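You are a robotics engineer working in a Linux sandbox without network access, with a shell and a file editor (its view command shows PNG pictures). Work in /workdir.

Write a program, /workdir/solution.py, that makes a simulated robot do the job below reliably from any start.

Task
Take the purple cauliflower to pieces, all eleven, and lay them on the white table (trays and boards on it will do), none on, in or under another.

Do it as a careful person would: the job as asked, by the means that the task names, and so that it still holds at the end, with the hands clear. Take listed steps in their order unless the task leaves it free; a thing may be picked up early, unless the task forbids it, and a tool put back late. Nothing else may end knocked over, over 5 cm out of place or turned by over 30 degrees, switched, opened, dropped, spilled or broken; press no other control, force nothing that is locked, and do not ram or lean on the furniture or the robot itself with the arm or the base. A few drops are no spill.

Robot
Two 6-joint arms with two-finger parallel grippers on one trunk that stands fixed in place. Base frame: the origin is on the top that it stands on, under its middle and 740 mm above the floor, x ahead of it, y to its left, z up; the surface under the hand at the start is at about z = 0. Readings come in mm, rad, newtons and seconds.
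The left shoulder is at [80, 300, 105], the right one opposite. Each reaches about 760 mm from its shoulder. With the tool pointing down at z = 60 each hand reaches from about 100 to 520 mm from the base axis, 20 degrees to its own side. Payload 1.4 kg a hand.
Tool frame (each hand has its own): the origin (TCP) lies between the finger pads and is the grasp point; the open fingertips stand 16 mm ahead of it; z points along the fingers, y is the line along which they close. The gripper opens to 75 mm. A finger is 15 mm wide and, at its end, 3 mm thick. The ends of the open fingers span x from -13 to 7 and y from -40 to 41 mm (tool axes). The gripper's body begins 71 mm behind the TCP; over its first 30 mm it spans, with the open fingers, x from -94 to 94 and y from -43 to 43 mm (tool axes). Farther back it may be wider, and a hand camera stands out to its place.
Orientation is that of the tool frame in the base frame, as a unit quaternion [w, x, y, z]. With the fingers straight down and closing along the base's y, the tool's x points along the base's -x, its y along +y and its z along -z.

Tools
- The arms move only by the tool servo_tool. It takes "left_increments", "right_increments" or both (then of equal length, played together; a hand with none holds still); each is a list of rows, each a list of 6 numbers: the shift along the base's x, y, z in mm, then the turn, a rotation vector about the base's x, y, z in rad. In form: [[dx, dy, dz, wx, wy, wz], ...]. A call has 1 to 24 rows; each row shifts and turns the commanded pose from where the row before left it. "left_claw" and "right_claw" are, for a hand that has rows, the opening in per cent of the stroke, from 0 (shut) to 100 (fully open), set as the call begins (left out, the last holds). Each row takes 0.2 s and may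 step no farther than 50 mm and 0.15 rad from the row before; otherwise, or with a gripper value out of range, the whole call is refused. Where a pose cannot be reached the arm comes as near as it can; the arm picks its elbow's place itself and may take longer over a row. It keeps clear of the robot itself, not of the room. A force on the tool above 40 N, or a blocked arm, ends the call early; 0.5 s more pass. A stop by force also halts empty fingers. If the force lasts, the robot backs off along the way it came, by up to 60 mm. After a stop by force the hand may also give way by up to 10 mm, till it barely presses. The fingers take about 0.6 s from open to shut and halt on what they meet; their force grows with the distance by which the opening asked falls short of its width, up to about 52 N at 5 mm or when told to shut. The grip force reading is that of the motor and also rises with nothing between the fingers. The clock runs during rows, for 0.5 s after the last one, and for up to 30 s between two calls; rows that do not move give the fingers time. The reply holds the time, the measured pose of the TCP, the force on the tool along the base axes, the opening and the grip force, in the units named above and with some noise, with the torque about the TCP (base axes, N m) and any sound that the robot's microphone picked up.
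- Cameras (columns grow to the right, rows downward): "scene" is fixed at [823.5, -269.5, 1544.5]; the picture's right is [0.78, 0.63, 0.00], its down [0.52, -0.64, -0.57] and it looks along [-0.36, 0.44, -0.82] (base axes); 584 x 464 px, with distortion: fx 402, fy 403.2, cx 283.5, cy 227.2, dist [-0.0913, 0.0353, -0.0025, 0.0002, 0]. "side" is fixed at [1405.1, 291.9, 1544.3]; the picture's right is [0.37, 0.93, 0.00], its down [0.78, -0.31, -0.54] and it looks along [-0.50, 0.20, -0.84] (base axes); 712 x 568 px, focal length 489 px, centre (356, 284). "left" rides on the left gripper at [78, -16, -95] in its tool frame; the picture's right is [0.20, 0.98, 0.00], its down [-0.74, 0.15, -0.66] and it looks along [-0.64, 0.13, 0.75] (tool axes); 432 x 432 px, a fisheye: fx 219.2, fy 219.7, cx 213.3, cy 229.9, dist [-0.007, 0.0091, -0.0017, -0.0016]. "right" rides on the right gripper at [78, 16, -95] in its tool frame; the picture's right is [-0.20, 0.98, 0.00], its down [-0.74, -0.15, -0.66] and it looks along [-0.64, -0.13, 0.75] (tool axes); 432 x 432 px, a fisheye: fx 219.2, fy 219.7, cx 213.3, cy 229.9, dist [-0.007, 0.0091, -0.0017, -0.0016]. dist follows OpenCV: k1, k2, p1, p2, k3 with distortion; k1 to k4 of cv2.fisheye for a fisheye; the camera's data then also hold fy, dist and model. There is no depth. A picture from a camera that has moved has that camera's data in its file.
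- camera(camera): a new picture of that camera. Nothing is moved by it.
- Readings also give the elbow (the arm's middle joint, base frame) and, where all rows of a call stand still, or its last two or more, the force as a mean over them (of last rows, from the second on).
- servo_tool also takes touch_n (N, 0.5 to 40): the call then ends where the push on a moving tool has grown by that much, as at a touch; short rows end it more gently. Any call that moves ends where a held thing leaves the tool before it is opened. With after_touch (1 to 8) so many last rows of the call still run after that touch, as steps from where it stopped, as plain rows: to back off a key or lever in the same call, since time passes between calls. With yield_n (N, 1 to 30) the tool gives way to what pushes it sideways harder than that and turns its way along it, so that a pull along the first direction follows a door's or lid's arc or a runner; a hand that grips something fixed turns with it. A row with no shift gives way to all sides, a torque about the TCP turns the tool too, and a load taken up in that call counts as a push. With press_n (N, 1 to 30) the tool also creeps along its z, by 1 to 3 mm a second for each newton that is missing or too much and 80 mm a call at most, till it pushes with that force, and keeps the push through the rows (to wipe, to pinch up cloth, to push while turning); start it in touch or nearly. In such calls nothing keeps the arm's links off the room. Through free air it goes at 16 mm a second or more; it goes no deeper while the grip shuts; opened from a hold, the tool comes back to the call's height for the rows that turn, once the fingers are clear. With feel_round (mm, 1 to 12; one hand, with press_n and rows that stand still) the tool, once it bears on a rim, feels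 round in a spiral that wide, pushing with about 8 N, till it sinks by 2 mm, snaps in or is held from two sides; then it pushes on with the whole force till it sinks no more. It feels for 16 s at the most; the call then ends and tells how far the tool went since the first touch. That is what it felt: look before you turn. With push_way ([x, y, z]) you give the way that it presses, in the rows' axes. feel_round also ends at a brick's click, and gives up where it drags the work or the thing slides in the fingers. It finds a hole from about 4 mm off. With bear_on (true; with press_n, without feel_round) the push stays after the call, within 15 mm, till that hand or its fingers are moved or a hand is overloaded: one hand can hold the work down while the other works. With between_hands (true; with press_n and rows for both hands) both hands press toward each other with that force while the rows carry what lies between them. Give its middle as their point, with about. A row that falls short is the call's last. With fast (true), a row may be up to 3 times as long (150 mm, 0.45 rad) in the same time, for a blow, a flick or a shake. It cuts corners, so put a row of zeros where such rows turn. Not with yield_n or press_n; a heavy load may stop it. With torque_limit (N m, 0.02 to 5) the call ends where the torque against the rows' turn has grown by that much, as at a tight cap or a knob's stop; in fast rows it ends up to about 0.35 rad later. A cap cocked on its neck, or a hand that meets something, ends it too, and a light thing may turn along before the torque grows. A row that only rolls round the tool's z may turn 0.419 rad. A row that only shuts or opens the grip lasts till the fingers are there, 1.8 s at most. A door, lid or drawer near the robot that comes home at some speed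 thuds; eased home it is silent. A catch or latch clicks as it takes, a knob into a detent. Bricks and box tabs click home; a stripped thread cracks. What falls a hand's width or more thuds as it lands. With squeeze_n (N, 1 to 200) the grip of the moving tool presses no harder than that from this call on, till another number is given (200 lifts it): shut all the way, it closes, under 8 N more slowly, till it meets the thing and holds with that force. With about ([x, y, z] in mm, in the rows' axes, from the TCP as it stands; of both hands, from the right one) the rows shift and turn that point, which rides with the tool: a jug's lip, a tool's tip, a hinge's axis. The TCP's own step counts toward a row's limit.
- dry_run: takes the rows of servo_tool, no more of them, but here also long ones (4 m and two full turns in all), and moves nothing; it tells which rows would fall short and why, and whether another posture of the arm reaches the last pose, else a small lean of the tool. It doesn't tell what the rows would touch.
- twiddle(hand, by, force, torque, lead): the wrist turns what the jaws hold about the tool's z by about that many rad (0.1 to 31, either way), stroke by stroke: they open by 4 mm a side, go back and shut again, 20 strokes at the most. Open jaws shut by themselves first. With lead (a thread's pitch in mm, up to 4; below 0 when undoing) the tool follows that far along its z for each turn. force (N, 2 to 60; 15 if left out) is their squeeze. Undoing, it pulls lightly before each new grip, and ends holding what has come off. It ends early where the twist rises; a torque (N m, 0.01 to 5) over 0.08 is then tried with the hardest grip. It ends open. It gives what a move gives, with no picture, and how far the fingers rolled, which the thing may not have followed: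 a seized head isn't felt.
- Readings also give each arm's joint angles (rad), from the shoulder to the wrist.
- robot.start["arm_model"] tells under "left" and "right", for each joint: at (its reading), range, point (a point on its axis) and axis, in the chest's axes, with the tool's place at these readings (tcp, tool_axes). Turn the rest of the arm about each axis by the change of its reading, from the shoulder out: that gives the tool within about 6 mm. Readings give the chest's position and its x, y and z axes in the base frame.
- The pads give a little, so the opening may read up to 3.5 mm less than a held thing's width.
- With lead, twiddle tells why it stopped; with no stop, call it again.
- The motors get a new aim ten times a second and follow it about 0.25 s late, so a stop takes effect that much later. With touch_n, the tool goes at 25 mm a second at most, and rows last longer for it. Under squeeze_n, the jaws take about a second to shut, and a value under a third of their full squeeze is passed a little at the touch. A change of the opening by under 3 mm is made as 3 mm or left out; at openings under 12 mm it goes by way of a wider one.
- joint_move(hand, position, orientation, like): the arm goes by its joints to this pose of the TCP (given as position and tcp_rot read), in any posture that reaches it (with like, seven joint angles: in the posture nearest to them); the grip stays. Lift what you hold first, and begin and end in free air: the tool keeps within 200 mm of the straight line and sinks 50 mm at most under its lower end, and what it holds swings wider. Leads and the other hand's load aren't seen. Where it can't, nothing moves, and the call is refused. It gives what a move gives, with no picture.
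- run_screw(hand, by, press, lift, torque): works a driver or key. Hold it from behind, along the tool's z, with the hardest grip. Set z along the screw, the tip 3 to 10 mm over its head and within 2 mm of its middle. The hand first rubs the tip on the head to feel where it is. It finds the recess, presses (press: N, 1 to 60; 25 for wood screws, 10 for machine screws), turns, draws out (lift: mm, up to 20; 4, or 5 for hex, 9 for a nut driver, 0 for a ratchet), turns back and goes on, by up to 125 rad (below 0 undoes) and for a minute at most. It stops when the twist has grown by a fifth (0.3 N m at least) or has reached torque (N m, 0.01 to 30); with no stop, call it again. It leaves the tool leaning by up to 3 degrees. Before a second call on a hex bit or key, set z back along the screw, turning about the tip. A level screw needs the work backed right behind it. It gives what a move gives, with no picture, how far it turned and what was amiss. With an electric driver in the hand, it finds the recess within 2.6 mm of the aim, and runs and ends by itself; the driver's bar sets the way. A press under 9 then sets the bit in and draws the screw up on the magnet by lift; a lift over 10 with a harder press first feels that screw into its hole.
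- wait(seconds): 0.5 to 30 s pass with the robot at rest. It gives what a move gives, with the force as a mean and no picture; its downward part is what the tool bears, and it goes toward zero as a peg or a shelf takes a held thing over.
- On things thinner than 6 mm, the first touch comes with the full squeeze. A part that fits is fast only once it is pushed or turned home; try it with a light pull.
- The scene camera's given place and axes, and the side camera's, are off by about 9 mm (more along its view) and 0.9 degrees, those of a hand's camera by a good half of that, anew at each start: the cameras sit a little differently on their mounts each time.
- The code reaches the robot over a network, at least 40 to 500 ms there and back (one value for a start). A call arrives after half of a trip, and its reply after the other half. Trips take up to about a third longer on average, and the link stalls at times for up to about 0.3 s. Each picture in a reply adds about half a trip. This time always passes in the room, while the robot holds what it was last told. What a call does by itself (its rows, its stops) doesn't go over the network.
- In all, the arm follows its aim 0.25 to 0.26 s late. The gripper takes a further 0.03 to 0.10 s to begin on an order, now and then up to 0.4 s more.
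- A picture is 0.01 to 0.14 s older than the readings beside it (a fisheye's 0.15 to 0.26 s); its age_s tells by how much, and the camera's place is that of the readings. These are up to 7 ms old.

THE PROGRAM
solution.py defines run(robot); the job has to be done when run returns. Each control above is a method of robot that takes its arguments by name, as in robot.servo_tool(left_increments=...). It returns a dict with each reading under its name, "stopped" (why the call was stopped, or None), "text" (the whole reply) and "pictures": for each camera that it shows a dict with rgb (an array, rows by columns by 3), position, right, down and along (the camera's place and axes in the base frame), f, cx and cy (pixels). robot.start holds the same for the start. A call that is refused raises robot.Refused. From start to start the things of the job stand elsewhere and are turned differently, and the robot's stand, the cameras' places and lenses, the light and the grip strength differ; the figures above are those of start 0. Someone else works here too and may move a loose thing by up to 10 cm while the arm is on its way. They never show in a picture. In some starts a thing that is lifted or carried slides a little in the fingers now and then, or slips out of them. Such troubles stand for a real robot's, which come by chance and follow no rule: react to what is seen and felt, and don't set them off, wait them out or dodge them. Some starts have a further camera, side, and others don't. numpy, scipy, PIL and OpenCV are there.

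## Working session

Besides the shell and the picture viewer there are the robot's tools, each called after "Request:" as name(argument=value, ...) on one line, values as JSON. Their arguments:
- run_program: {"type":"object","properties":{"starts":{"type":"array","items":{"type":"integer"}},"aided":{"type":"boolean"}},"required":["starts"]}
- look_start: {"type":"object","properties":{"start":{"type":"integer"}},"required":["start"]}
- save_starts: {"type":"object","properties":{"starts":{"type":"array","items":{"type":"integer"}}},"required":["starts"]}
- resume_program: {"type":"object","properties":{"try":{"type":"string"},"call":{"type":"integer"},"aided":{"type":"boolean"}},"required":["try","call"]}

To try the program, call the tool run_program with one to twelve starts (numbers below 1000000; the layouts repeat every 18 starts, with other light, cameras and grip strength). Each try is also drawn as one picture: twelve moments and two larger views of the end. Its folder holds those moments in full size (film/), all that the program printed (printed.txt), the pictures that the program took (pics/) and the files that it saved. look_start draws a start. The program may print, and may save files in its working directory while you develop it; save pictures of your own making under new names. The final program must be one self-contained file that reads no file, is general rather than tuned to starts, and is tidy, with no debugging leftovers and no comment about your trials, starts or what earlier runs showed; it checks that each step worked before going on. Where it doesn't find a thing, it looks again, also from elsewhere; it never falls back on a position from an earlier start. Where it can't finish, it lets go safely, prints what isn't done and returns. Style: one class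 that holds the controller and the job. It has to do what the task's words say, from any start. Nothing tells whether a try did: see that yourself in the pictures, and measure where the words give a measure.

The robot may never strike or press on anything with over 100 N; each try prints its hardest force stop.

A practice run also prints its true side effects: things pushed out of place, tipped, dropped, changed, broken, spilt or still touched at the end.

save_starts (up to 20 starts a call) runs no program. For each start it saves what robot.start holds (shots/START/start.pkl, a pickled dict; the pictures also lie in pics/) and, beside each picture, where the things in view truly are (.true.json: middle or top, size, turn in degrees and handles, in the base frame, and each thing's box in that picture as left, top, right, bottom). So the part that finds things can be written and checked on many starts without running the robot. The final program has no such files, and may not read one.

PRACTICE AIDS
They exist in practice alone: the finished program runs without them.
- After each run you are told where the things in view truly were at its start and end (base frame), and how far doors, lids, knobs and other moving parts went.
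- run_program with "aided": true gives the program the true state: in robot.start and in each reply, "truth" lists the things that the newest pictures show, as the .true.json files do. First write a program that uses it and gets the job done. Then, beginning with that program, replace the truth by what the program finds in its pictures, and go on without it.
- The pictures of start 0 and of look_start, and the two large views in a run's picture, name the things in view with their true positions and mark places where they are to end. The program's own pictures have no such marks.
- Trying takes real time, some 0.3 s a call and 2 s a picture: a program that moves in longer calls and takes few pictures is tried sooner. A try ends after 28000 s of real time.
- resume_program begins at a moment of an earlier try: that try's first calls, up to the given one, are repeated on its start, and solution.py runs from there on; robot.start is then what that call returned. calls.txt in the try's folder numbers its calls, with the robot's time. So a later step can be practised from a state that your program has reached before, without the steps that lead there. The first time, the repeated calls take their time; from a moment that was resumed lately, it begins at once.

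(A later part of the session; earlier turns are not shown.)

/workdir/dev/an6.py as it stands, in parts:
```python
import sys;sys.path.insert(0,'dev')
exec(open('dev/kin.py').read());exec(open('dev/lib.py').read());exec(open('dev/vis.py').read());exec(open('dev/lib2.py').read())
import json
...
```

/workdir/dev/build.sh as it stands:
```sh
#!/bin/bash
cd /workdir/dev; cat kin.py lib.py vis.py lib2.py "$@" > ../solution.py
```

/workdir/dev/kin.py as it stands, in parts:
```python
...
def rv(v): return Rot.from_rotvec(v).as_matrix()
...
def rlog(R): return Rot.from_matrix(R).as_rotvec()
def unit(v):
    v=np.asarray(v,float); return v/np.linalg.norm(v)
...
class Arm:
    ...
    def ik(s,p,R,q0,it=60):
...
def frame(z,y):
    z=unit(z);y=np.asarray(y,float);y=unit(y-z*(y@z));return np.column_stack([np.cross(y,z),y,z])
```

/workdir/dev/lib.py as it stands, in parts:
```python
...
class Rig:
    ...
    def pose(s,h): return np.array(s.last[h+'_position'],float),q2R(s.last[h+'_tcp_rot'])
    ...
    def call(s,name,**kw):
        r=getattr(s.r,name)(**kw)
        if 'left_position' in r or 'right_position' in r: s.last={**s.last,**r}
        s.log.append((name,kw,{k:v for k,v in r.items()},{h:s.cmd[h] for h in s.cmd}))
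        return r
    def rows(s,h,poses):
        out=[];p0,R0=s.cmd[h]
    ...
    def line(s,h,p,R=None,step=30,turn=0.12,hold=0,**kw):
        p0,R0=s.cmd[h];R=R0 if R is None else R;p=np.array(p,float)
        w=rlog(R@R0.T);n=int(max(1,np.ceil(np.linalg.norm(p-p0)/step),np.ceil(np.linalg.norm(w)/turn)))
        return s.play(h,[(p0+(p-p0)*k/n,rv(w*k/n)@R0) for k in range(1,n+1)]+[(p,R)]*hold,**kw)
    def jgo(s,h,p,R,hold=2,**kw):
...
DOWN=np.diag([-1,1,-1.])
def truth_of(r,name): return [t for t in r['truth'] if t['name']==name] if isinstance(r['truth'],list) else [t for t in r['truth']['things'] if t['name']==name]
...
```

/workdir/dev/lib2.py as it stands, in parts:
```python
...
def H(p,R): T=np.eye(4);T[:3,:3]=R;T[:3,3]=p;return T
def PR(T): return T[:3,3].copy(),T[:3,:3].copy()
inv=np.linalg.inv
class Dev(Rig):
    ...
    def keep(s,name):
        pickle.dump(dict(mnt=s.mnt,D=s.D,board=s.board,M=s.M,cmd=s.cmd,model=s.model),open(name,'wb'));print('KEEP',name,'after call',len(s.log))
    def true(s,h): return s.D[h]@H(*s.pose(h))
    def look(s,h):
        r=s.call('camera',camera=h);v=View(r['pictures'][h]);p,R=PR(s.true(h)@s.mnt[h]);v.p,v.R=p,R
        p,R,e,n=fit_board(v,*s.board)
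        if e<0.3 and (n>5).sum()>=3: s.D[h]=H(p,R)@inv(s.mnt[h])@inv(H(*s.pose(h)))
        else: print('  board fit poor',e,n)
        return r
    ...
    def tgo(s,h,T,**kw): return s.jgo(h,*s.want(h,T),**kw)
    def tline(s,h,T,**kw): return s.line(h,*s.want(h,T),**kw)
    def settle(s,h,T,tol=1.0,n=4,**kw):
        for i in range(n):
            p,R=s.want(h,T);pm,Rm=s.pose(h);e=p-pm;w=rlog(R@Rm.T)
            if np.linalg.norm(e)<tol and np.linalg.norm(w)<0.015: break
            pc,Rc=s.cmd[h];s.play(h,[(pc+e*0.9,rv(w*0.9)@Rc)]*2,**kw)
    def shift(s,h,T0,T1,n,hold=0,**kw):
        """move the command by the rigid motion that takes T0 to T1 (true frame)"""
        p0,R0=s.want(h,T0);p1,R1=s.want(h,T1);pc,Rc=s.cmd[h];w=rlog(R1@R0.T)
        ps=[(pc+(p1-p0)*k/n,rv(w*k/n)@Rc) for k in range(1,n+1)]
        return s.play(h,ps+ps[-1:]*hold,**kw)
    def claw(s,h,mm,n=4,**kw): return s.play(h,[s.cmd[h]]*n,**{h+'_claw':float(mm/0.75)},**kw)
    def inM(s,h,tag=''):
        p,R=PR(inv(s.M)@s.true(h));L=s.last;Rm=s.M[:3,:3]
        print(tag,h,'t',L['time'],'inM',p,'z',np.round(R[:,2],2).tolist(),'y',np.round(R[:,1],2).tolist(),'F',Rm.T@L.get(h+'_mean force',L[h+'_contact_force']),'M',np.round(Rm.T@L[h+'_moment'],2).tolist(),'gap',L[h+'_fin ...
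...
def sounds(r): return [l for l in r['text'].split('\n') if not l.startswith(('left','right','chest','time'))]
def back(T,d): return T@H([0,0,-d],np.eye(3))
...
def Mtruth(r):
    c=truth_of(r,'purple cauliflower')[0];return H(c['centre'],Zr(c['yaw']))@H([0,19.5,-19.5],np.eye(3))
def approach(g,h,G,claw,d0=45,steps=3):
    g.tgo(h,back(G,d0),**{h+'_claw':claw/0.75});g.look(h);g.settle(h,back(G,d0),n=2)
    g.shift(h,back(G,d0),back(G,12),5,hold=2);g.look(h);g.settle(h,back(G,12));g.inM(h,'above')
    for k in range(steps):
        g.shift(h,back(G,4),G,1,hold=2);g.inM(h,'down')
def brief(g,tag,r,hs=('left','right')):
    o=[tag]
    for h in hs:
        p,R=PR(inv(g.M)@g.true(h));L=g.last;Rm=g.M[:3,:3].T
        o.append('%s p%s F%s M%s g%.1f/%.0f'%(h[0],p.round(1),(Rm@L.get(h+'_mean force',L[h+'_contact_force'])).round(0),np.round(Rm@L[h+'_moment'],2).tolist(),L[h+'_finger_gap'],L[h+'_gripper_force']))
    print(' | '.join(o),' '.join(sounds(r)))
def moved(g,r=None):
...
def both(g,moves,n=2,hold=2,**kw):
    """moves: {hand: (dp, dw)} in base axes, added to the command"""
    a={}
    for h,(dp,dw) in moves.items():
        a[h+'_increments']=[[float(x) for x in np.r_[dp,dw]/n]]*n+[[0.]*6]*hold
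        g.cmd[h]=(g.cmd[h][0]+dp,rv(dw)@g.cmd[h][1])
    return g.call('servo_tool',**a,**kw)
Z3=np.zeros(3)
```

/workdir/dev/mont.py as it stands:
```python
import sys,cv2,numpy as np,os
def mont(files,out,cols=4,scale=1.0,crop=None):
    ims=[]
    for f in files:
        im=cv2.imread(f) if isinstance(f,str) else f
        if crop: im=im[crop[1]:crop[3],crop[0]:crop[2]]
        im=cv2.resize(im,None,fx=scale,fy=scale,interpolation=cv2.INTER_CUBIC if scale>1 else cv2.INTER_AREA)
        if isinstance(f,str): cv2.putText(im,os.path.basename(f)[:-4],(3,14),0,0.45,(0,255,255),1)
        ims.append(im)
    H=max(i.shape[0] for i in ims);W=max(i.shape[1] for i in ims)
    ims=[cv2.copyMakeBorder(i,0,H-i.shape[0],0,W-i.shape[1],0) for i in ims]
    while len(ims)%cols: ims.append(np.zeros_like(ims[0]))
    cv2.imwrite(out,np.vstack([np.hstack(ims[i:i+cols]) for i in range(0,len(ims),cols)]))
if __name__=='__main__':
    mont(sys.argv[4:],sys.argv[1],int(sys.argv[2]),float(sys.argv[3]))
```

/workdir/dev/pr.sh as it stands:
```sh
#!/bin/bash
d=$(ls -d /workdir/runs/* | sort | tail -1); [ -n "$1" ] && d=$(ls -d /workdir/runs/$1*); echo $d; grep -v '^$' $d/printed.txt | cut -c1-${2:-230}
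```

Request:
resume_program(try="016_start2", call=38, aided=true)

```text
start 2: the program ran to its end; ended at 52 s after 9 calls; force stops 0; side effects: floret p2 broken; cf board is still touched; picture: runs/021_start2/film.png
truly, at the start (base frame, mm): white table top [345.0, -31.0, 0.0], turned 90.0 degrees; purple cauliflower middle [202.0, -36.0, 31.0], turned 114.0 degrees; purple floret middle [177.0, 21.0, 30.0], turned 114.0 degrees; purple floret middle [183.0, 11.0, 55.0], turned 114.0 degrees; purple floret middle [193.0, -13.0, 71.0], turned 114.0 degrees; purple floret middle [213.0, 0.0, 56.0], turned 114.0 degrees; purple floret middle [228.0, 3.0, 32.0], turned 114.0 degrees; purple floret middle [210.0, -35.0, 67.0], turned 114.0 degrees; purple floret middle [234.0, -23.0, 38.0], turned 114.0 degrees; purple floret middle [213.0, -52.0, 55.0], turned 114.0 degrees; purple floret middle [231.0, -44.0, 35.0], turned 114.0 degrees; yellow parts board middle [210.0, -9.0, 6.0], turned -66.0 degrees; crank knob middle [305.0, -250.0, -222.0], turned 90.0 degrees; grinding ring middle [310.0, 195.0, -231.0], turned -90.0 degrees; green hopper middle [395.0, -140.0, -220.0], turned -90.0 degrees; bearing wheel middle [220.0, 195.0, -233.0], turned -90.0 degrees
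truly, at the end (base frame, mm): white table top [345.0, -31.0, 0.0], turned 90.0 degrees; purple cauliflower middle [198.0, -32.0, 31.0], turned 135.0 degrees; purple floret middle [155.0, 12.0, 30.0], turned 135.0 degrees; purple floret middle [164.0, 5.0, 55.0], turned 135.0 degrees; purple floret middle [181.0, 20.0, 33.0], turned 135.0 degrees; purple floret middle [181.0, -14.0, 71.0], turned 135.0 degrees; purple floret middle [196.0, 5.0, 56.0], turned 135.0 degrees; purple floret middle [210.0, 13.0, 32.0], turned 135.0 degrees; purple floret middle [205.0, -29.0, 67.0], turned 135.0 degrees; purple floret middle [224.0, -9.0, 38.0], turned 135.0 degrees; purple floret middle [215.0, -44.0, 55.0], turned 135.0 degrees; purple floret middle [228.0, -31.0, 35.0], turned 135.0 degrees; yellow parts board middle [210.0, -9.0, 6.0], turned -66.0 degrees; crank middle [210.0, -166.0, -228.0], turned -90.0 degrees; hopper lid middle [305.0, -85.0, -229.0], turned -90.0 degrees; catch drawer middle [235.0, 30.0, -222.0], turned -90.0 degrees
```

```bash
cd /workdir; dev/pr.sh "" 300
```

```text
/workdir/runs/021_start2
pull | l p[ 66.1 -22.7  77. ] F[-14.   2.  -8.] M[-0.19, -0.14, 0.13] g22.2/48 | r p[-60.6  -7.4  29.5] F[13. -1.  6.] M[0.29, -0.15, -0.33] g20.8/54 
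pull 0 | l p[ 66.8 -22.3  80.9] F[-16.   2.  -9.] M[-0.22, -0.18, 0.06] g22.0/47 | r p[-61.4  -7.2  32.4] F[16. -1.  7.] M[0.37, -0.21, -0.33] g20.8/54 
pull 1 | l p[ 67.4 -23.   86.2] F[-20.   3. -10.] M[-0.3, -0.16, 0.2] g22.2/47 | r p[-62.7  -5.2  36.5] F[19. -2.  9.] M[0.43, -0.23, -0.36] g20.8/53 
pull 2 | l p[ 68.4 -23.1  91.9] F[-23.   3. -11.] M[-0.31, -0.11, 0.18] g22.0/47 | r p[-63.8  -4.5  40.9] F[22. -3. 10.] M[0.37, -0.22, -0.36] g20.8/54 
   core [ -2. -16.  56.] 116.0 7 10 odd: []
pull 3 | l p[ 96.2 -22.   86.9] F[-10.   1.  -4.] M[-0.02, -0.04, 0.05] g0.0/43 | r p[-94.1  -7.2  13.3] F[11. -1.  5.] M[0.0, 0.03, 0.03] g0.0/39 stopped in row 4 (left hand): the held thing left the tool; the commanded pose is now the measured one
   core [ -8. -16.  20.] 135.0 0 10 odd: []
```

```bash
cd /workdir; cat > dev/e8.py <<'EOF'
def run(robot):
    g=Dev(robot,'/workdir/dev/s2_B.pkl');M=g.M
    h='left'
    u=-g.true(h)[:3,2]
    r=both(g,{'left':(u*8,Z3)});brief(g,'pull',r);R0=g.pose(h)[1]
    for k in range(20):
        r=both(g,{'left':(Z3,u*0.06)});brief(g,'twist %d %.0f'%(k,np.degrees(rlog(g.pose(h)[1]@R0.T)@u)),r)
        if k%3==2: moved(g,g.call('camera',camera='left'))
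        if r['stopped'] or r['left_finger_gap']<8 or 'pop' in r['text']: break
    moved(g,g.call('camera',camera='left'));g.call('camera',camera='right')
    g.keep('/workdir/dev/s2_pop.pkl')
    print('\n'*2500)
EOF
dev/build.sh e8.py
```

```text
(no output)
```

Request:
resume_program(try="016_start2", call=38, aided=true)

```text
start 2: the program ran to its end; ended at 56 s after 16 calls; force stops 0; side effects: cf core is still touched; floret p2 is still touched; picture: runs/022_start2/film.png
truly, at the start (base frame, mm): white table top [345.0, -31.0, 0.0], turned 90.0 degrees; purple cauliflower middle [202.0, -36.0, 31.0], turned 114.0 degrees; purple floret middle [177.0, 21.0, 30.0], turned 114.0 degrees; purple floret middle [183.0, 11.0, 55.0], turned 114.0 degrees; purple floret middle [193.0, -13.0, 71.0], turned 114.0 degrees; purple floret middle [213.0, 0.0, 56.0], turned 114.0 degrees; purple floret middle [228.0, 3.0, 32.0], turned 114.0 degrees; purple floret middle [210.0, -35.0, 67.0], turned 114.0 degrees; purple floret middle [234.0, -23.0, 38.0], turned 114.0 degrees; purple floret middle [213.0, -52.0, 55.0], turned 114.0 degrees; purple floret middle [231.0, -44.0, 35.0], turned 114.0 degrees; yellow parts board middle [210.0, -9.0, 6.0], turned -66.0 degrees; crank knob middle [305.0, -250.0, -222.0], turned 90.0 degrees; grinding ring middle [310.0, 195.0, -231.0], turned -90.0 degrees; green hopper middle [395.0, -140.0, -220.0], turned -90.0 degrees; bearing wheel middle [220.0, 195.0, -233.0], turned -90.0 degrees
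truly, at the end (base frame, mm): white table top [345.0, -31.0, 0.0], turned 90.0 degrees; purple cauliflower middle [199.0, -20.0, 34.0], turned 119.0 degrees; purple floret middle [170.0, 35.0, 34.0], turned 119.0 degrees; purple floret middle [179.0, 26.0, 60.0], turned 122.0 degrees; purple floret middle [197.0, 36.0, 36.0], turned 119.0 degrees; purple floret middle [191.0, 3.0, 73.0], turned 119.0 degrees; purple floret middle [209.0, 17.0, 58.0], turned 119.0 degrees; purple floret middle [222.0, 21.0, 33.0], turned 119.0 degrees; purple floret middle [210.0, -18.0, 69.0], turned 119.0 degrees; purple floret middle [230.0, -4.0, 38.0], turned 119.0 degrees; purple floret middle [213.0, -35.0, 56.0], turned 119.0 degrees; purple floret middle [228.0, -26.0, 35.0], turned 119.0 degrees; yellow parts board middle [210.0, -9.0, 6.0], turned -66.0 degrees; catch drawer middle [235.0, 30.0, -222.0], turned -90.0 degrees; hopper lid middle [305.0, -85.0, -229.0], turned -90.0 degrees; crank middle [210.0, -166.0, -228.0], turned -90.0 degrees
```

```bash
cd /workdir; dev/pr.sh "" 300;d=$(ls -d runs/* | tail -1); python3 -c "
import sys,glob;sys.path.insert(0,'dev')
from mont import mont
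mont(sorted(glob.glob('$d/pics/*left.png'))[-6:],'tmp/m.png',3,2.5,(110,90,340,290))"
```

```text
/workdir/runs/022_start2
pull | l p[ 67.4 -23.   56.7] F[-0.  0. -0.] M[-0.13, -0.03, 0.01] g30.4/21 | r p[-49.3 -12.3  17. ] F[-2.  0.  4.] M[0.07, -0.04, -0.05] g21.4/42 
twist 0 1 | l p[ 67.6 -23.   57.4] F[ 0.  1. -0.] M[-0.32, -0.02, -0.16] g30.4/20 | r p[-49.1 -12.4  17.2] F[-3. -0.  4.] M[0.12, -0.05, 0.0] g21.2/41 
twist 1 3 | l p[ 67.2 -23.5  58.7] F[0. 1. 0.] M[-0.52, 0.03, -0.22] g30.4/21 | r p[-49.2 -12.5  17.5] F[-3. -1.  5.] M[0.21, -0.02, 0.06] g21.2/41 
twist 2 7 | l p[ 67.6 -23.6  59.7] F[1. 2. 1.] M[-0.5, -0.03, -0.24] g30.4/21 | r p[-49.  -12.8  17.9] F[-3. -1.  5.] M[0.24, -0.04, 0.05] g21.2/41 
   core [  1. -22.  22.] 117.0 3 10 odd: []
twist 3 10 | l p[ 68.1 -23.5  60.2] F[-0.  1. -0.] M[-0.6, -0.03, -0.23] g30.6/21 | r p[-48.4 -12.8  18.4] F[-3. -0.  5.] M[0.21, 0.0, 0.0] g21.2/40 
twist 4 14 | l p[ 68.6 -23.4  60.7] F[1. 2. 1.] M[-0.63, 0.03, -0.21] g30.8/23 | r p[-48.1 -12.9  18.9] F[-3. -1.  5.] M[0.27, -0.02, -0.03] g21.2/41 
twist 5 17 | l p[ 69.  -23.   60.6] F[-0.  2.  1.] M[-0.58, -0.05, -0.21] g31.2/24 | r p[-48.1 -13.4  19. ] F[-2. -1.  5.] M[0.28, 0.0, -0.01] g21.2/41 
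   core [  2. -23.  22.] 117.0 5 10 odd: []
twist 6 19 | l p[ 68.9 -22.9  61. ] F[2. 2. 3.] M[-0.75, 0.01, -0.35] g31.2/26 | r p[-48.1 -13.6  19.4] F[-4. -1.  6.] M[0.24, -0.01, 0.07] g21.2/41 
twist 7 23 | l p[ 69.4 -21.9  60.8] F[-0.  1.  1.] M[-0.73, -0.11, -0.34] g31.6/27 | r p[-47.7 -13.6  19.3] F[-3. -1.  5.] M[0.29, 0.02, 0.03] g21.2/41 
twist 8 26 | l p[ 69.8 -20.9  60.5] F[0. 1. 2.] M[-0.63, -0.04, -0.39] g31.6/28 | r p[-47.6 -13.7  19.5] F[-4. -1.  5.] M[0.25, -0.03, 0.1] g21.2/41 
   core [  3. -23.  24.] 118.0 6 10 odd: []
twist 9 34 | l p[ 69.1 -18.9  60.6] F[0. 1. 1.] M[-0.06, -0.08, -0.02] g31.6/27 | r p[-48.6 -14.5  18.7] F[-2.  0.  2.] M[-0.18, -0.07, -0.04] g21.2/41 heard: pop
   core [  2. -23.  22.] 119.0 4 10 odd: [([52, -26, 48], 122.0, 12)]
KEEP /workdir/dev/s2_pop.pkl after call 16
```

View /workdir/tmp/m.png

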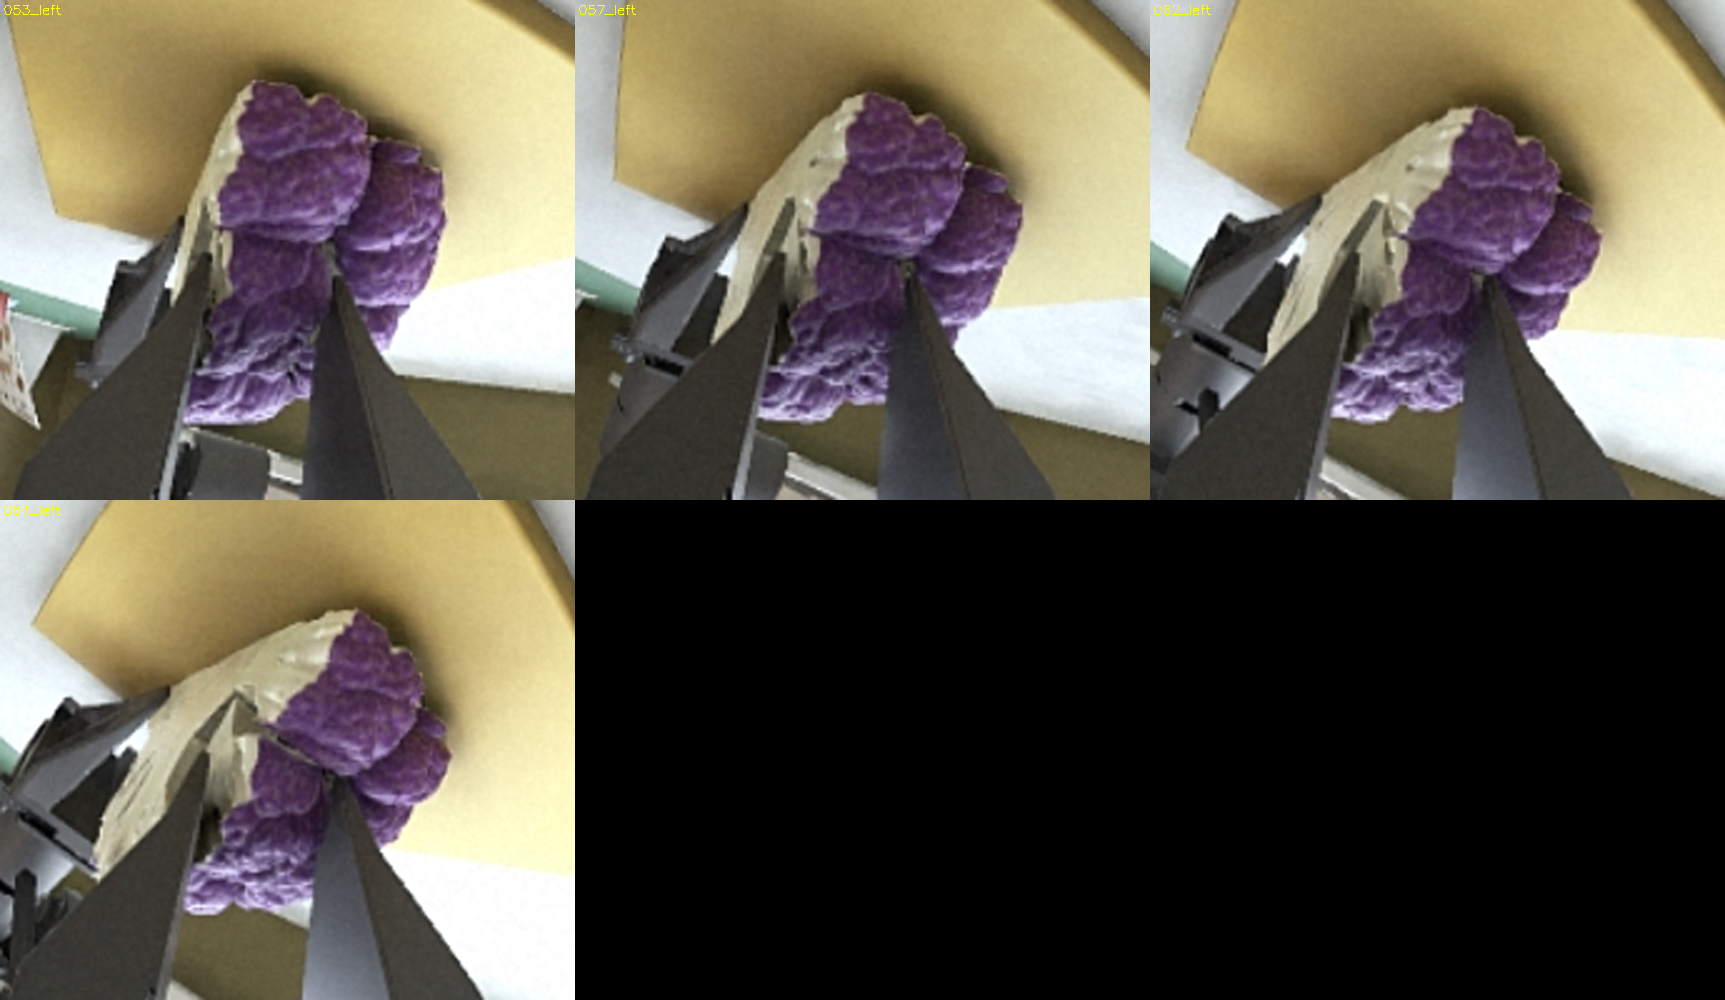

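```bash
cd /workdir; cat > dev/e12.py <<'EOF'
def run(robot):
    g=Dev(robot,'/workdir/dev/s2_pop.pkl');M=g.M
    h='left'
    u=-g.true(h)[:3,2]
    for k in range(3):
        r=both(g,{'left':(u*12,Z3)});brief(g,'out',r)
    g.look(h);g.look('right')
    g.line(h,g.cmd[h][0]+[0,0,30]);g.jgo(h,[330,200,100],DOWN);g.look(h)
    g.line(h,[330,200,50],hold=2);r=g.line(h,[330,200,20],step=5,touch_n=4);print(r['text']);g.cmd[h]=g.pose(h)
    g.claw(h,60,4);g.line(h,[330,200,90],hold=2);r=g.call('camera',camera=h);print(truth_of(r,'purple floret'))
    r=g.look('right');M=g.M=Mtruth(r);moved(g,r)
    g.keep('/workdir/dev/s2_noB.pkl')
    for sg in(1,-1):
        G=M@H([58,-18,50],frame([-0.66,0.2,-0.72],sg*np.array([1,0,-1])))
        q,e=g.arm[h].ik(*PR(G),g.arm[h].at);print(np.degrees(q),e)
        if e<1: break
    approach(g,h,G,8,steps=3)
    g.look(h);g.inM(h);g.look('right')
    g.keep('/workdir/dev/s2_pry.pkl')
    for mm in(13,17,21,25,29,33,37,41):
        r=g.claw(h,mm,4);brief(g,'open %d'%mm,r)
        if 'pop' in r['text']: break
    moved(g,g.look(h))
    print('\n'*2500)
EOF
dev/build.sh e12.py
```

```text
(no output)
```

Request:
resume_program(try="022_start2", call=54, aided=true)

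```text
start 2: the program ran to its end; ended at 97 s after 35 calls; force stops 0; side effects: cf core is still touched; picture: runs/023_start2/film.png
truly, at the start (base frame, mm): white table top [345.0, -31.0, 0.0], turned 90.0 degrees; purple cauliflower middle [202.0, -36.0, 31.0], turned 114.0 degrees; purple floret middle [177.0, 21.0, 30.0], turned 114.0 degrees; purple floret middle [183.0, 11.0, 55.0], turned 114.0 degrees; purple floret middle [193.0, -13.0, 71.0], turned 114.0 degrees; purple floret middle [213.0, 0.0, 56.0], turned 114.0 degrees; purple floret middle [228.0, 3.0, 32.0], turned 114.0 degrees; purple floret middle [210.0, -35.0, 67.0], turned 114.0 degrees; purple floret middle [234.0, -23.0, 38.0], turned 114.0 degrees; purple floret middle [213.0, -52.0, 55.0], turned 114.0 degrees; purple floret middle [231.0, -44.0, 35.0], turned 114.0 degrees; yellow parts board middle [210.0, -9.0, 6.0], turned -66.0 degrees; crank knob middle [305.0, -250.0, -222.0], turned 90.0 degrees; grinding ring middle [310.0, 195.0, -231.0], turned -90.0 degrees; green hopper middle [395.0, -140.0, -220.0], turned -90.0 degrees; bearing wheel middle [220.0, 195.0, -233.0], turned -90.0 degrees
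truly, at the end (base frame, mm): white table top [345.0, -31.0, 0.0], turned 90.0 degrees; purple cauliflower middle [199.0, -18.0, 32.0], turned 119.0 degrees; purple floret middle [169.0, 36.0, 30.0], turned 119.0 degrees; purple floret middle [340.0, 188.0, 27.0], turned 179.0 degrees; purple floret middle [196.0, 37.0, 33.0], turned 119.0 degrees; purple floret middle [98.0, -34.0, 28.0], turned 102.0 degrees; purple floret middle [207.0, 19.0, 56.0], turned 119.0 degrees; purple floret middle [222.0, 22.0, 32.0], turned 119.0 degrees; purple floret middle [208.0, -16.0, 68.0], turned 119.0 degrees; purple floret middle [230.0, -3.0, 38.0], turned 119.0 degrees; purple floret middle [212.0, -34.0, 55.0], turned 119.0 degrees; purple floret middle [228.0, -24.0, 35.0], turned 119.0 degrees; yellow parts board middle [210.0, -9.0, 6.0], turned -66.0 degrees; catch drawer middle [235.0, 30.0, -222.0], turned -90.0 degrees; hopper lid middle [305.0, -85.0, -229.0], turned -90.0 degrees; crank middle [210.0, -166.0, -228.0], turned -90.0 degrees
```

```bash
cd /workdir; dev/pr.sh "" 300;d=$(ls -d runs/* | tail -1); python3 -c "
import sys,glob;sys.path.insert(0,'dev')
from mont import mont
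mont(sorted(glob.glob('$d/pics/*t.png'))[-10:],'tmp/m.png',5,1.3,(90,0,370,300))"
```

```text
/workdir/runs/023_start2
out | l p[ 74.2 -20.2  68.5] F[-0.  0. -1.] M[-0.01, -0.03, -0.07] g31.6/27 | r p[-48.3 -14.5  18.6] F[-1. -0.  3.] M[-0.12, -0.1, -0.06] g21.2/41 
out | l p[ 81.2 -20.   76.4] F[-1.  0. -1.] M[0.0, 0.05, -0.04] g31.6/28 | r p[-48.2 -14.6  18.6] F[-1.  1.  2.] M[-0.09, -0.01, -0.02] g21.2/40 
out | l p[ 92.5 -19.6  79.2] F[-0.  1. -2.] M[-0.0, 0.01, -0.02] g31.6/27 | r p[-48.  -14.6  18.6] F[-1.  0.  2.] M[-0.14, -0.04, -0.01] g21.2/40 
  board fit poor 0.0811648025406385 [11  0  0 40]
STOP time: 67.0
left_position: [330.9, 198.5, 45.2]
left_tcp_rot: [0.004, -0.004, 1.0, -0.008]
left_contact_force: [-0.4, 0.3, 1.3]
left_moment: [-0.01, -0.03, 0.01]
left_finger_gap: 31.6
left_gripper_force: 27.2
left_joint angles: [0.304, 0.257, 0.0, 1.855, 1.018, 1.559, 0.312]
left_elbow: [143.0, 274.0, 360.0]
right_position: [205.1, -56.7, 44.4]
right_tcp_rot: [-0.25, 0.495, 0.8, 0.228]
right_contact_force: [0.1, -0.3, 0.5]
right_moment: [0.0, -0.12, -0.02]
right_finger_gap: 21.2
right_gripper_force: 40.5
right_joint angles: [0.529, -0.059, 0.0, 2.513, 0.487, 0.908, 1.707]
right_elbow: [64.0, -298.0, 369.2]
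left joints allow a turn about the tool's z of: [2.443, -1.745]
chest position: [0.1, -0.1, 105.0]
chest axes: [[1.0, 0.0, 0.0], [0.0, 1.0, 0.0], [0.0, 0.0, 1.0]]
stopped in row 5 (left hand): the force on the tool changed by as much as was asked; the commanded pose now lies on the row's line, as far along as the tool got
time: 67.0
left_position: [330.9, 198.5, 45.2]
left_tcp_rot: [0.004, -0.004, 1.0, -0.008]
left_contact_force: [-0.4, 0.3, 1.3]
left_moment: [-0.01, -0.03, 0.01]
left_finger_gap: 31.6
left_gripper_force: 27.2
left_joint angles: [0.304, 0.257, 0.0, 1.855, 1.018, 1.559, 0.312]
left_elbow: [143.0, 274.0, 360.0]
right_position: [205.1, -56.7, 44.4]
right_tcp_rot: [-0.25, 0.495, 0.8, 0.228]
right_contact_force: [0.1, -0.3, 0.5]
right_moment: [0.0, -0.12, -0.02]
right_finger_gap: 21.2
right_gripper_force: 40.5
right_joint angles: [0.529, -0.059, 0.0, 2.513, 0.487, 0.908, 1.707]
right_elbow: [64.0, -298.0, 369.2]
left joints allow a turn about the tool's z of: [2.443, -1.745]
chest position: [0.1, -0.1, 105.0]
chest axes: [[1.0, 0.0, 0.0], [0.0, 1.0, 0.0], [0.0, 0.0, 1.0]]
stopped in row 5 (left hand): the force on the tool changed by as much as was asked; the commanded pose now lies on the row's line, as far along as the tool got
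[{'name': 'purple floret', 'centre': [169.0, 35.0, 33.0], 'size': [46.0, 38.0, 35.0], 'yaw': 119.0, 'tilt': 4, 'foot_top_z': [14.0, 53.0]}, {'name': 'purple floret', 'centre': [340.0, 188.0, 27.0], 'size': [48.0, 42.0, 50.0], 'yaw': 179.0, 'tilt': 47, 'foot_top_z': [-12.0, 65.0]}, {'name': 'purple f
   core [  0. -19.  20.] 119.0 4 10 odd: [([113, -243, 14], 179.0, 47)]
KEEP /workdir/dev/s2_noB.pkl after call 14
[ 48.2 -23.  153.6   9.7  70.   79.5] 0.03611827537326874
above left t 79.6 inM [ 66.3 -20.5  58. ] z [-0.66, 0.2, -0.73] y [0.74, -0.01, -0.67] F [ 0.6 -0.9  1.1] M [0.05, 0.03, 0.01] gap 7.2 gf 0.2
down left t 80.7 inM [ 66.5 -20.3  53.6] z [-0.65, 0.2, -0.74] y [0.75, -0.01, -0.66] F [ 1.   0.8 -0.2] M [0.05, -0.01, 0.01] gap 7.2 gf 0.2
down left t 81.9 inM [ 63.6 -20.8  51.5] z [-0.65, 0.2, -0.74] y [0.75, -0.01, -0.66] F [ 1.3  0.4 -0.3] M [0.02, -0.02, -0.02] gap 7.2 gf 0.0
down left t 83.1 inM [ 60.4 -21.5  49.8] z [-0.65, 0.2, -0.73] y [0.75, -0.01, -0.66] F [ 0.9 -0.3  0.3] M [0.02, -0.03, -0.05] gap 7.2 gf 0.1
 left t 83.1 inM [ 61. -21.  48.] z [-0.65, 0.19, -0.74] y [0.75, -0.02, -0.67] F [ 0.9 -0.3  0.3] M [0.02, -0.03, -0.05] gap 7.2 gf 0.1
KEEP /workdir/dev/s2_pry.pkl after call 28
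open 13 | l p[ 60.7 -21.1  47.6] F[ 1. -0.  0.] M[0.04, -0.01, 0.0] g13.2/0 | r p[-50.   -9.3  16.7] F[-0.  0.  0.] M[-0.12, 0.02, 0.01] g21.2/41 
open 17 | l p[ 59.3 -21.4  48.3] F[ 1. -0. -0.] M[0.04, 0.0, -0.05] g17.2/0 | r p[-50.   -9.3  16.8] F[-0.  0.  0.] M[-0.1, -0.04, -0.04] g21.2/41 
open 21 | l p[ 58.1 -22.1  49.2] F[ 1.  0. -0.] M[-0.03, 0.04, 0.01] g21.2/0 | r p[-50.   -9.4  16.8] F[-1. -0. -0.] M[-0.09, -0.06, -0.04] g21.2/41 
open 25 | l p[ 57.5 -21.9  49.9] F[ 1. -0.  0.] M[0.03, -0.02, 0.06] g24.4/0 | r p[-50.   -9.4  16.8] F[-1. -0. -0.] M[-0.09, -0.0, -0.05] g21.2/41 
open 29 | l p[ 57.8 -22.2  49.4] F[-0.  0. -1.] M[-0.0, -0.09, 0.02] g25.0/0 | r p[-50.5 -10.3  16.4] F[ 1. -0.  0.] M[-0.14, 0.07, -0.12] g21.2/41 
open 33 | l p[ 55.5 -22.6  51.8] F[ 1.  0. -0.] M[-0.03, -0.01, 0.03] g33.0/0 | r p[-50.3 -10.3  16.5] F[ 0.  0. -0.] M[-0.05, -0.02, -0.03] g21.2/40 heard: pop
   core [  1. -20.  18.] 119.0 1 10 odd: [([113, -243, 14], 179.0, 47), ([36, 76, 14], 102.0, 112)]
```

View /workdir/tmp/m.png

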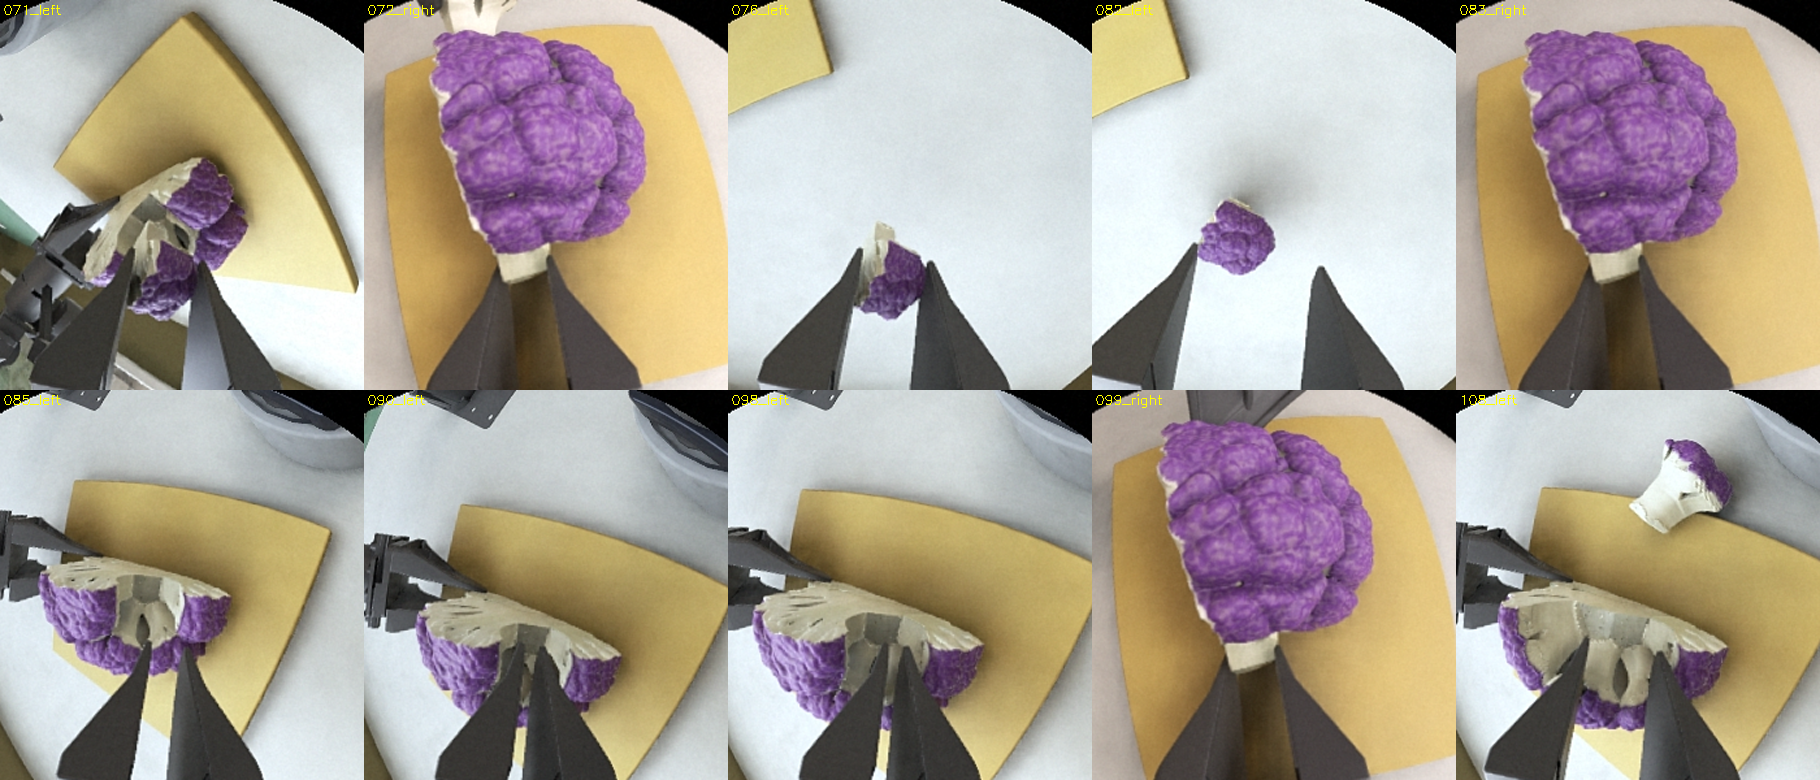

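```bash
cd /workdir; cat dev/st1.py; cat dev/e2.py; ls tmp
```

```text
exec(open('kin.py').read());exec(open('lib.py').read());exec(open('vis.py').read())
np.set_printoptions(suppress=True,precision=2,linewidth=200)
V=pickle.load(open('views4.pkl','rb'))
Rm=Zr(85);om=np.array([198,10,12.])-Rm@np.array([20.6,-37.4,0])
vs=[]
for hh,pic,p,R,last,e,n in V:
    v=View(pic);v.p=Rm.T@(p-om);v.R=Rm.T@R
    g=v.rgb.astype(np.float32).mean(2);m=cv2.GaussianBlur(g,(0,0),3);d=g-m;s=np.sqrt(cv2.GaussianBlur(d*d,(0,0),3))+2
    v.n=d/s;v.pu=purpleness(cv2.GaussianBlur(v.rgb,(0,0),0.7));v.ye=yellowness(v.rgb);vs.append(v)
c0=np.array([10,0,0.])
th=np.radians(np.arange(0,166,0.75));ph=np.radians(np.arange(0,90.1,0.75))
T,Pp=np.meshgrid(th,ph)
D=np.stack([np.cos(T),-np.sin(T)*np.cos(Pp),np.sin(T)*np.sin(Pp)],-1)
rs=np.arange(35,96,0.5);C=np.zeros((len(rs),)+T.shape,np.float32)
for i,r in enumerate(rs):
    P=c0+D*r;S=0;W=0;S2=0;W2=0
    for v in vs:
        e=v.p-P;e/=np.linalg.norm(e,axis=-1,keepdims=True);w=np.clip((e*D).sum(-1)-0.35,0,0.4)
        uv=v.proj(P);x=samp(v.n,uv);w=w*(samp(v.pu,uv)>0.1)
        S=S+w*x;S2=S2+w*w*x*x;W=W+w;W2=W2+w*w
    c=(S*S-S2)/(W*W-W2+0.15)
    C[i]=cv2.GaussianBlur(c.astype(np.float32),(0,0),2.5)
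k=C.argmax(0);r=ndi.median_filter(rs[k],5);sc=C.max(0)
pickle.dump((c0,D,r,sc),open('stereo.pkl','wb'))
P=c0+D*r[...,None];S=0;W=0
for v in vs:
    e=v.p-P;e/=np.linalg.norm(e,axis=-1,keepdims=True);w=np.clip((e*D).sum(-1)-0.2,0,1)**3+1e-6
    S=S+w[...,None]*samp(v.rgb.astype(np.float32),v.proj(P));W=W+w
tex=(S/W[...,None]).astype(np.uint8)[...,::-1]
a=cv2.applyColorMap(np.clip((r-50)*6,0,255).astype(np.uint8),cv2.COLORMAP_TURBO)
b=cv2.cvtColor(np.clip(sc*400,0,255).astype(np.uint8),cv2.COLOR_GRAY2BGR)
cv2.imwrite('../tmp/m.png',cv2.resize(np.vstack([tex,a,b]),None,fx=4,fy=3.2,interpolation=cv2.INTER_CUBIC))
def views(h,arm,c,lst):
    out=[]
    for az,el,d in lst:
        u=np.array([np.cos(np.radians(az))*np.cos(np.radians(el)),np.sin(np.radians(az))*np.cos(np.radians(el)),np.sin(np.radians(el))])
        best=None
        for roll in range(-180,180,15):
          for off in (0,15,30,38):
            eye=c+u*d
            up=rv(u*np.radians(roll))@unit(np.array([0,0,1.])-u*u[2])
            at=c-up*d*np.tan(np.radians(off))
            p,R=campose(h,eye,at,up)
            pts=[p+R@np.array(x) for x in([0,40,16],[0,-40,16],[-94,43,-71],[-94,-43,-71],[40,43,-71],[40,-43,-71],[-44,0,-200],[78,0,-110],[-10,40,-30],[-10,-40,-30])]
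            if min(x[2] for x in pts)<35: continue
            if min(np.linalg.norm(x-c) for x in pts)<85: continue
            if min(np.hypot(x[0]+0,x[1]) for x in pts)<85: continue
            q,e=arm.ik(p,R,arm.at)
            if e>1: continue
            cost=np.abs(q-arm.at).sum()+off*0.03
            if best is None or cost<best[0]: best=(cost,p,R,roll,off)
        print(h,az,el,d,None if best is None else (best[0].round(2),best[1].round(),best[3:]))
        if best: out.append(best[1:3])
    return out
L={'right':[(-90,15,200),(-90,25,200),(-90,40,190),(-60,20,200),(-120,25,200),(-140,30,190),(-30,25,200),(0,25,200)],
   'left':[(90,20,200),(90,35,200),(120,25,200),(140,30,190),(60,25,200),(30,25,200),(0,50,200)]}
def run(robot):
    g=Rig(robot)
    c=np.array([190.,10,45])
    for h in L:
        for p,R in views(h,g.arm[h],c,L[h]):
            if g.cmd[h][0][2]<110: g.line(h,[*g.cmd[h][0][:2],140])
            g.jgo(h,[p[0],p[1],140],R,hold=0)
            g.line(h,p,R,hold=3)
            g.show(h)
            g.call('camera',camera=h)
        g.line(h,[*g.cmd[h][0][:2],140])
        g.jgo(h,[330,260 if h=='left' else -260,150],DOWN)
    g.save()
hands0.png
hands1.png
m.png
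scenes0.png
scenes1.png
```

```bash
cd /workdir; cat >> dev/lib2.py <<'EOF'
def short(g,tag,r,h,o):
    L=g.last;T=g.true(h);Rt=T[:3,:3].T
    print(tag,'p',(inv(g.M)@T)[:3,3].round().astype(int),'Ft',(Rt@L[h+'_mean force']).round().astype(int),'Mt',np.round(Rt@L[h+'_moment'],2).tolist(),'g%.1f/%.0f'%(L[h+'_finger_gap'],L[h+'_gripper_force']),'| F %.0f M %.2f g%.1f'%(np.linalg.norm(L[o+'_mean force']),np.linalg.norm(L[o+'_moment']),L[o+'_finger_gap']),' '.join(sounds(r))[:60])
def twist(g,h,o,axis,step,n,pivot=None):
    R0=g.pose(h)[1];u=R0@unit(axis)
    for k in range(n):
        dp=Z3 if pivot is None else (np.eye(3)-rv(u*step))@(g.pose(h)[1]@pivot)
        r=both(g,{h:(dp,u*step)});short(g,'tw %3.0f'%np.degrees(rlog(g.pose(h)[1]@R0.T)@u),r,h,o)
        if r['stopped'] or r[h+'_finger_gap']<8 or 'pop' in r['text']: break
    return 'pop' in r['text']
def tipG(M,tip,z,y):
    R=frame(z,y);return M@H(np.array(tip,float)-R@[2,0,16],R)
def enter(g,h,G,mm,fmax=4):
    g.tgo(h,back(G,45),**{h+'_claw':mm/0.75});g.look(h);g.settle(h,back(G,45),n=2)
    g.shift(h,back(G,45),back(G,16),5,hold=2);g.look(h);g.settle(h,back(G,16))
    for k in range(8):
        r=g.shift(h,back(G,3),G,1,hold=2)
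        if -G[:3,2]@r[h+'_mean force']>fmax: break
    short(g,'entered',r,h,'left' if h=='right' else 'right')
EOF
cat > dev/e13.py <<'EOF'
def run(robot):
    g=Dev(robot,'/workdir/dev/s2_pry.pkl');h='left';o='right'
    g.tline(h,back(g.true(h),50),hold=1);r=g.look(h);M=g.M=Mtruth(r)
    G=tipG(M,[64,-19,17],[-0.75,0,-0.66],[0,-1,0])
    enter(g,h,G,46)
    r=g.claw(h,0,8,squeeze_n=27);short(g,'closed',r,h,o);g.look(h)
    g.keep('/workdir/dev/s2_A.pkl')
    twist(g,h,o,[0,0,1],0.07,14)
    moved(g,g.call('camera',camera='left'))
    print('\n'*2500)
EOF
dev/build.sh e13.py
```

```text
(no output)
```

Request:
resume_program(try="023_start2", call=89, aided=true)

```text
start 2: the program crashed; ended at 109 s after 14 calls; force stops 0; side effects: cf core is still touched; picture: runs/024_start2/film.png
truly, at the start (base frame, mm): white table top [345.0, -31.0, 0.0], turned 90.0 degrees; purple cauliflower middle [202.0, -36.0, 31.0], turned 114.0 degrees; purple floret middle [177.0, 21.0, 30.0], turned 114.0 degrees; purple floret middle [183.0, 11.0, 55.0], turned 114.0 degrees; purple floret middle [193.0, -13.0, 71.0], turned 114.0 degrees; purple floret middle [213.0, 0.0, 56.0], turned 114.0 degrees; purple floret middle [228.0, 3.0, 32.0], turned 114.0 degrees; purple floret middle [210.0, -35.0, 67.0], turned 114.0 degrees; purple floret middle [234.0, -23.0, 38.0], turned 114.0 degrees; purple floret middle [213.0, -52.0, 55.0], turned 114.0 degrees; purple floret middle [231.0, -44.0, 35.0], turned 114.0 degrees; yellow parts board middle [210.0, -9.0, 6.0], turned -66.0 degrees; crank knob middle [305.0, -250.0, -222.0], turned 90.0 degrees; grinding ring middle [310.0, 195.0, -231.0], turned -90.0 degrees; green hopper middle [395.0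, -140.0, -220.0], turned -90.0 degrees; bearing wheel middle [220.0, 195.0, -233.0], turned -90.0 degrees
truly, at the end (base frame, mm): white table top [345.0, -31.0, 0.0], turned 90.0 degrees; purple cauliflower middle [199.0, -18.0, 32.0], turned 119.0 degrees; purple floret middle [169.0, 36.0, 30.0], turned 119.0 degrees; purple floret middle [340.0, 188.0, 27.0], turned 179.0 degrees; purple floret middle [196.0, 37.0, 33.0], turned 119.0 degrees; purple floret middle [98.0, -34.0, 28.0], turned 102.0 degrees; purple floret middle [207.0, 19.0, 56.0], turned 119.0 degrees; purple floret middle [222.0, 22.0, 32.0], turned 119.0 degrees; purple floret middle [207.0, -16.0, 68.0], turned 119.0 degrees; purple floret middle [230.0, -3.0, 38.0], turned 119.0 degrees; purple floret middle [212.0, -34.0, 55.0], turned 119.0 degrees; purple floret middle [228.0, -24.0, 35.0], turned 119.0 degrees; yellow parts board middle [210.0, -9.0, 6.0], turned -66.0 degrees; catch drawer middle [235.0, 30.0, -222.0], turned -90.0 degrees; hopper lid middle [305.0, -85.0, -229.0], turned -90.0 degrees; crank middle [210.0, -166.0, -228.0], turned -90.0 degrees
Traceback (most recent call last):
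  File "solution.py", line 305, in run
    enter(g,h,G,46)
    ~~~~~^^^^^^^^^^
  File "solution.py", line 299, in enter
    if -G[:3,2]@r[h+'_mean force']>fmax: break
                ~^^^^^^^^^^^^^^^^^
KeyError: 'left_mean force'
```

```bash
cd /workdir; cat > dev/lastpics.sh <<'EOF'
#!/bin/bash
cd /workdir; d=$(ls -d runs/* | tail -1); python3 -c "
import sys,glob;sys.path.insert(0,'dev')
from mont import mont
mont(sorted(glob.glob('$d/pics/*t.png'))[-${1:-4}:],'tmp/m.png',${2:-4},${3:-1.4},(90,20,370,320))"
EOF
chmod +x dev/lastpics.sh; dev/pr.sh "" 200; dev/lastpics.sh
```

```text
/workdir/runs/024_start2
Traceback (most recent call last):
  File "solution.py", line 305, in run
    enter(g,h,G,46)
    ~~~~~^^^^^^^^^^
  File "solution.py", line 299, in enter
    if -G[:3,2]@r[h+'_mean force']>fmax: break
                ~^^^^^^^^^^^^^^^^^
KeyError: 'left_mean force'
```

View /workdir/tmp/m.png

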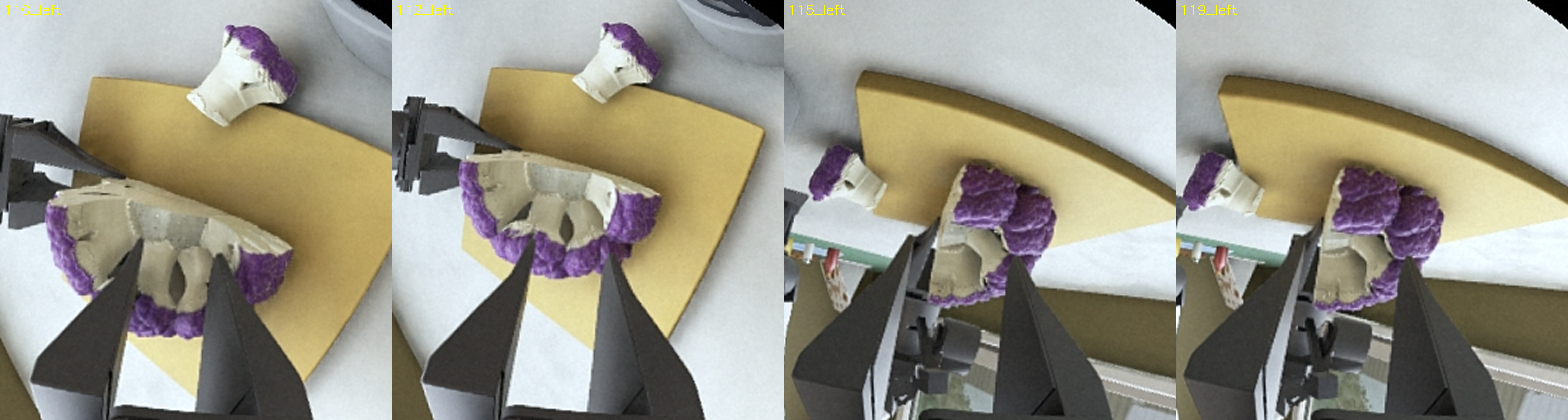

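```bash
cd /workdir; python3 - <<'EOF'
s=open('dev/lib.py').read()
s=s.replace("        if 'left_position' in r or 'right_position' in r: s.last={**s.last,**r}\n","""        if 'left_position' in r or 'right_position' in r:
            for h in('left','right'): r.setdefault(h+'_mean force',r[h+'_contact_force'])
            s.last={**s.last,**r}
""")
open('dev/lib.py','w').write(s)
EOF
dev/build.sh e13.py
```

```text
(no output)
```

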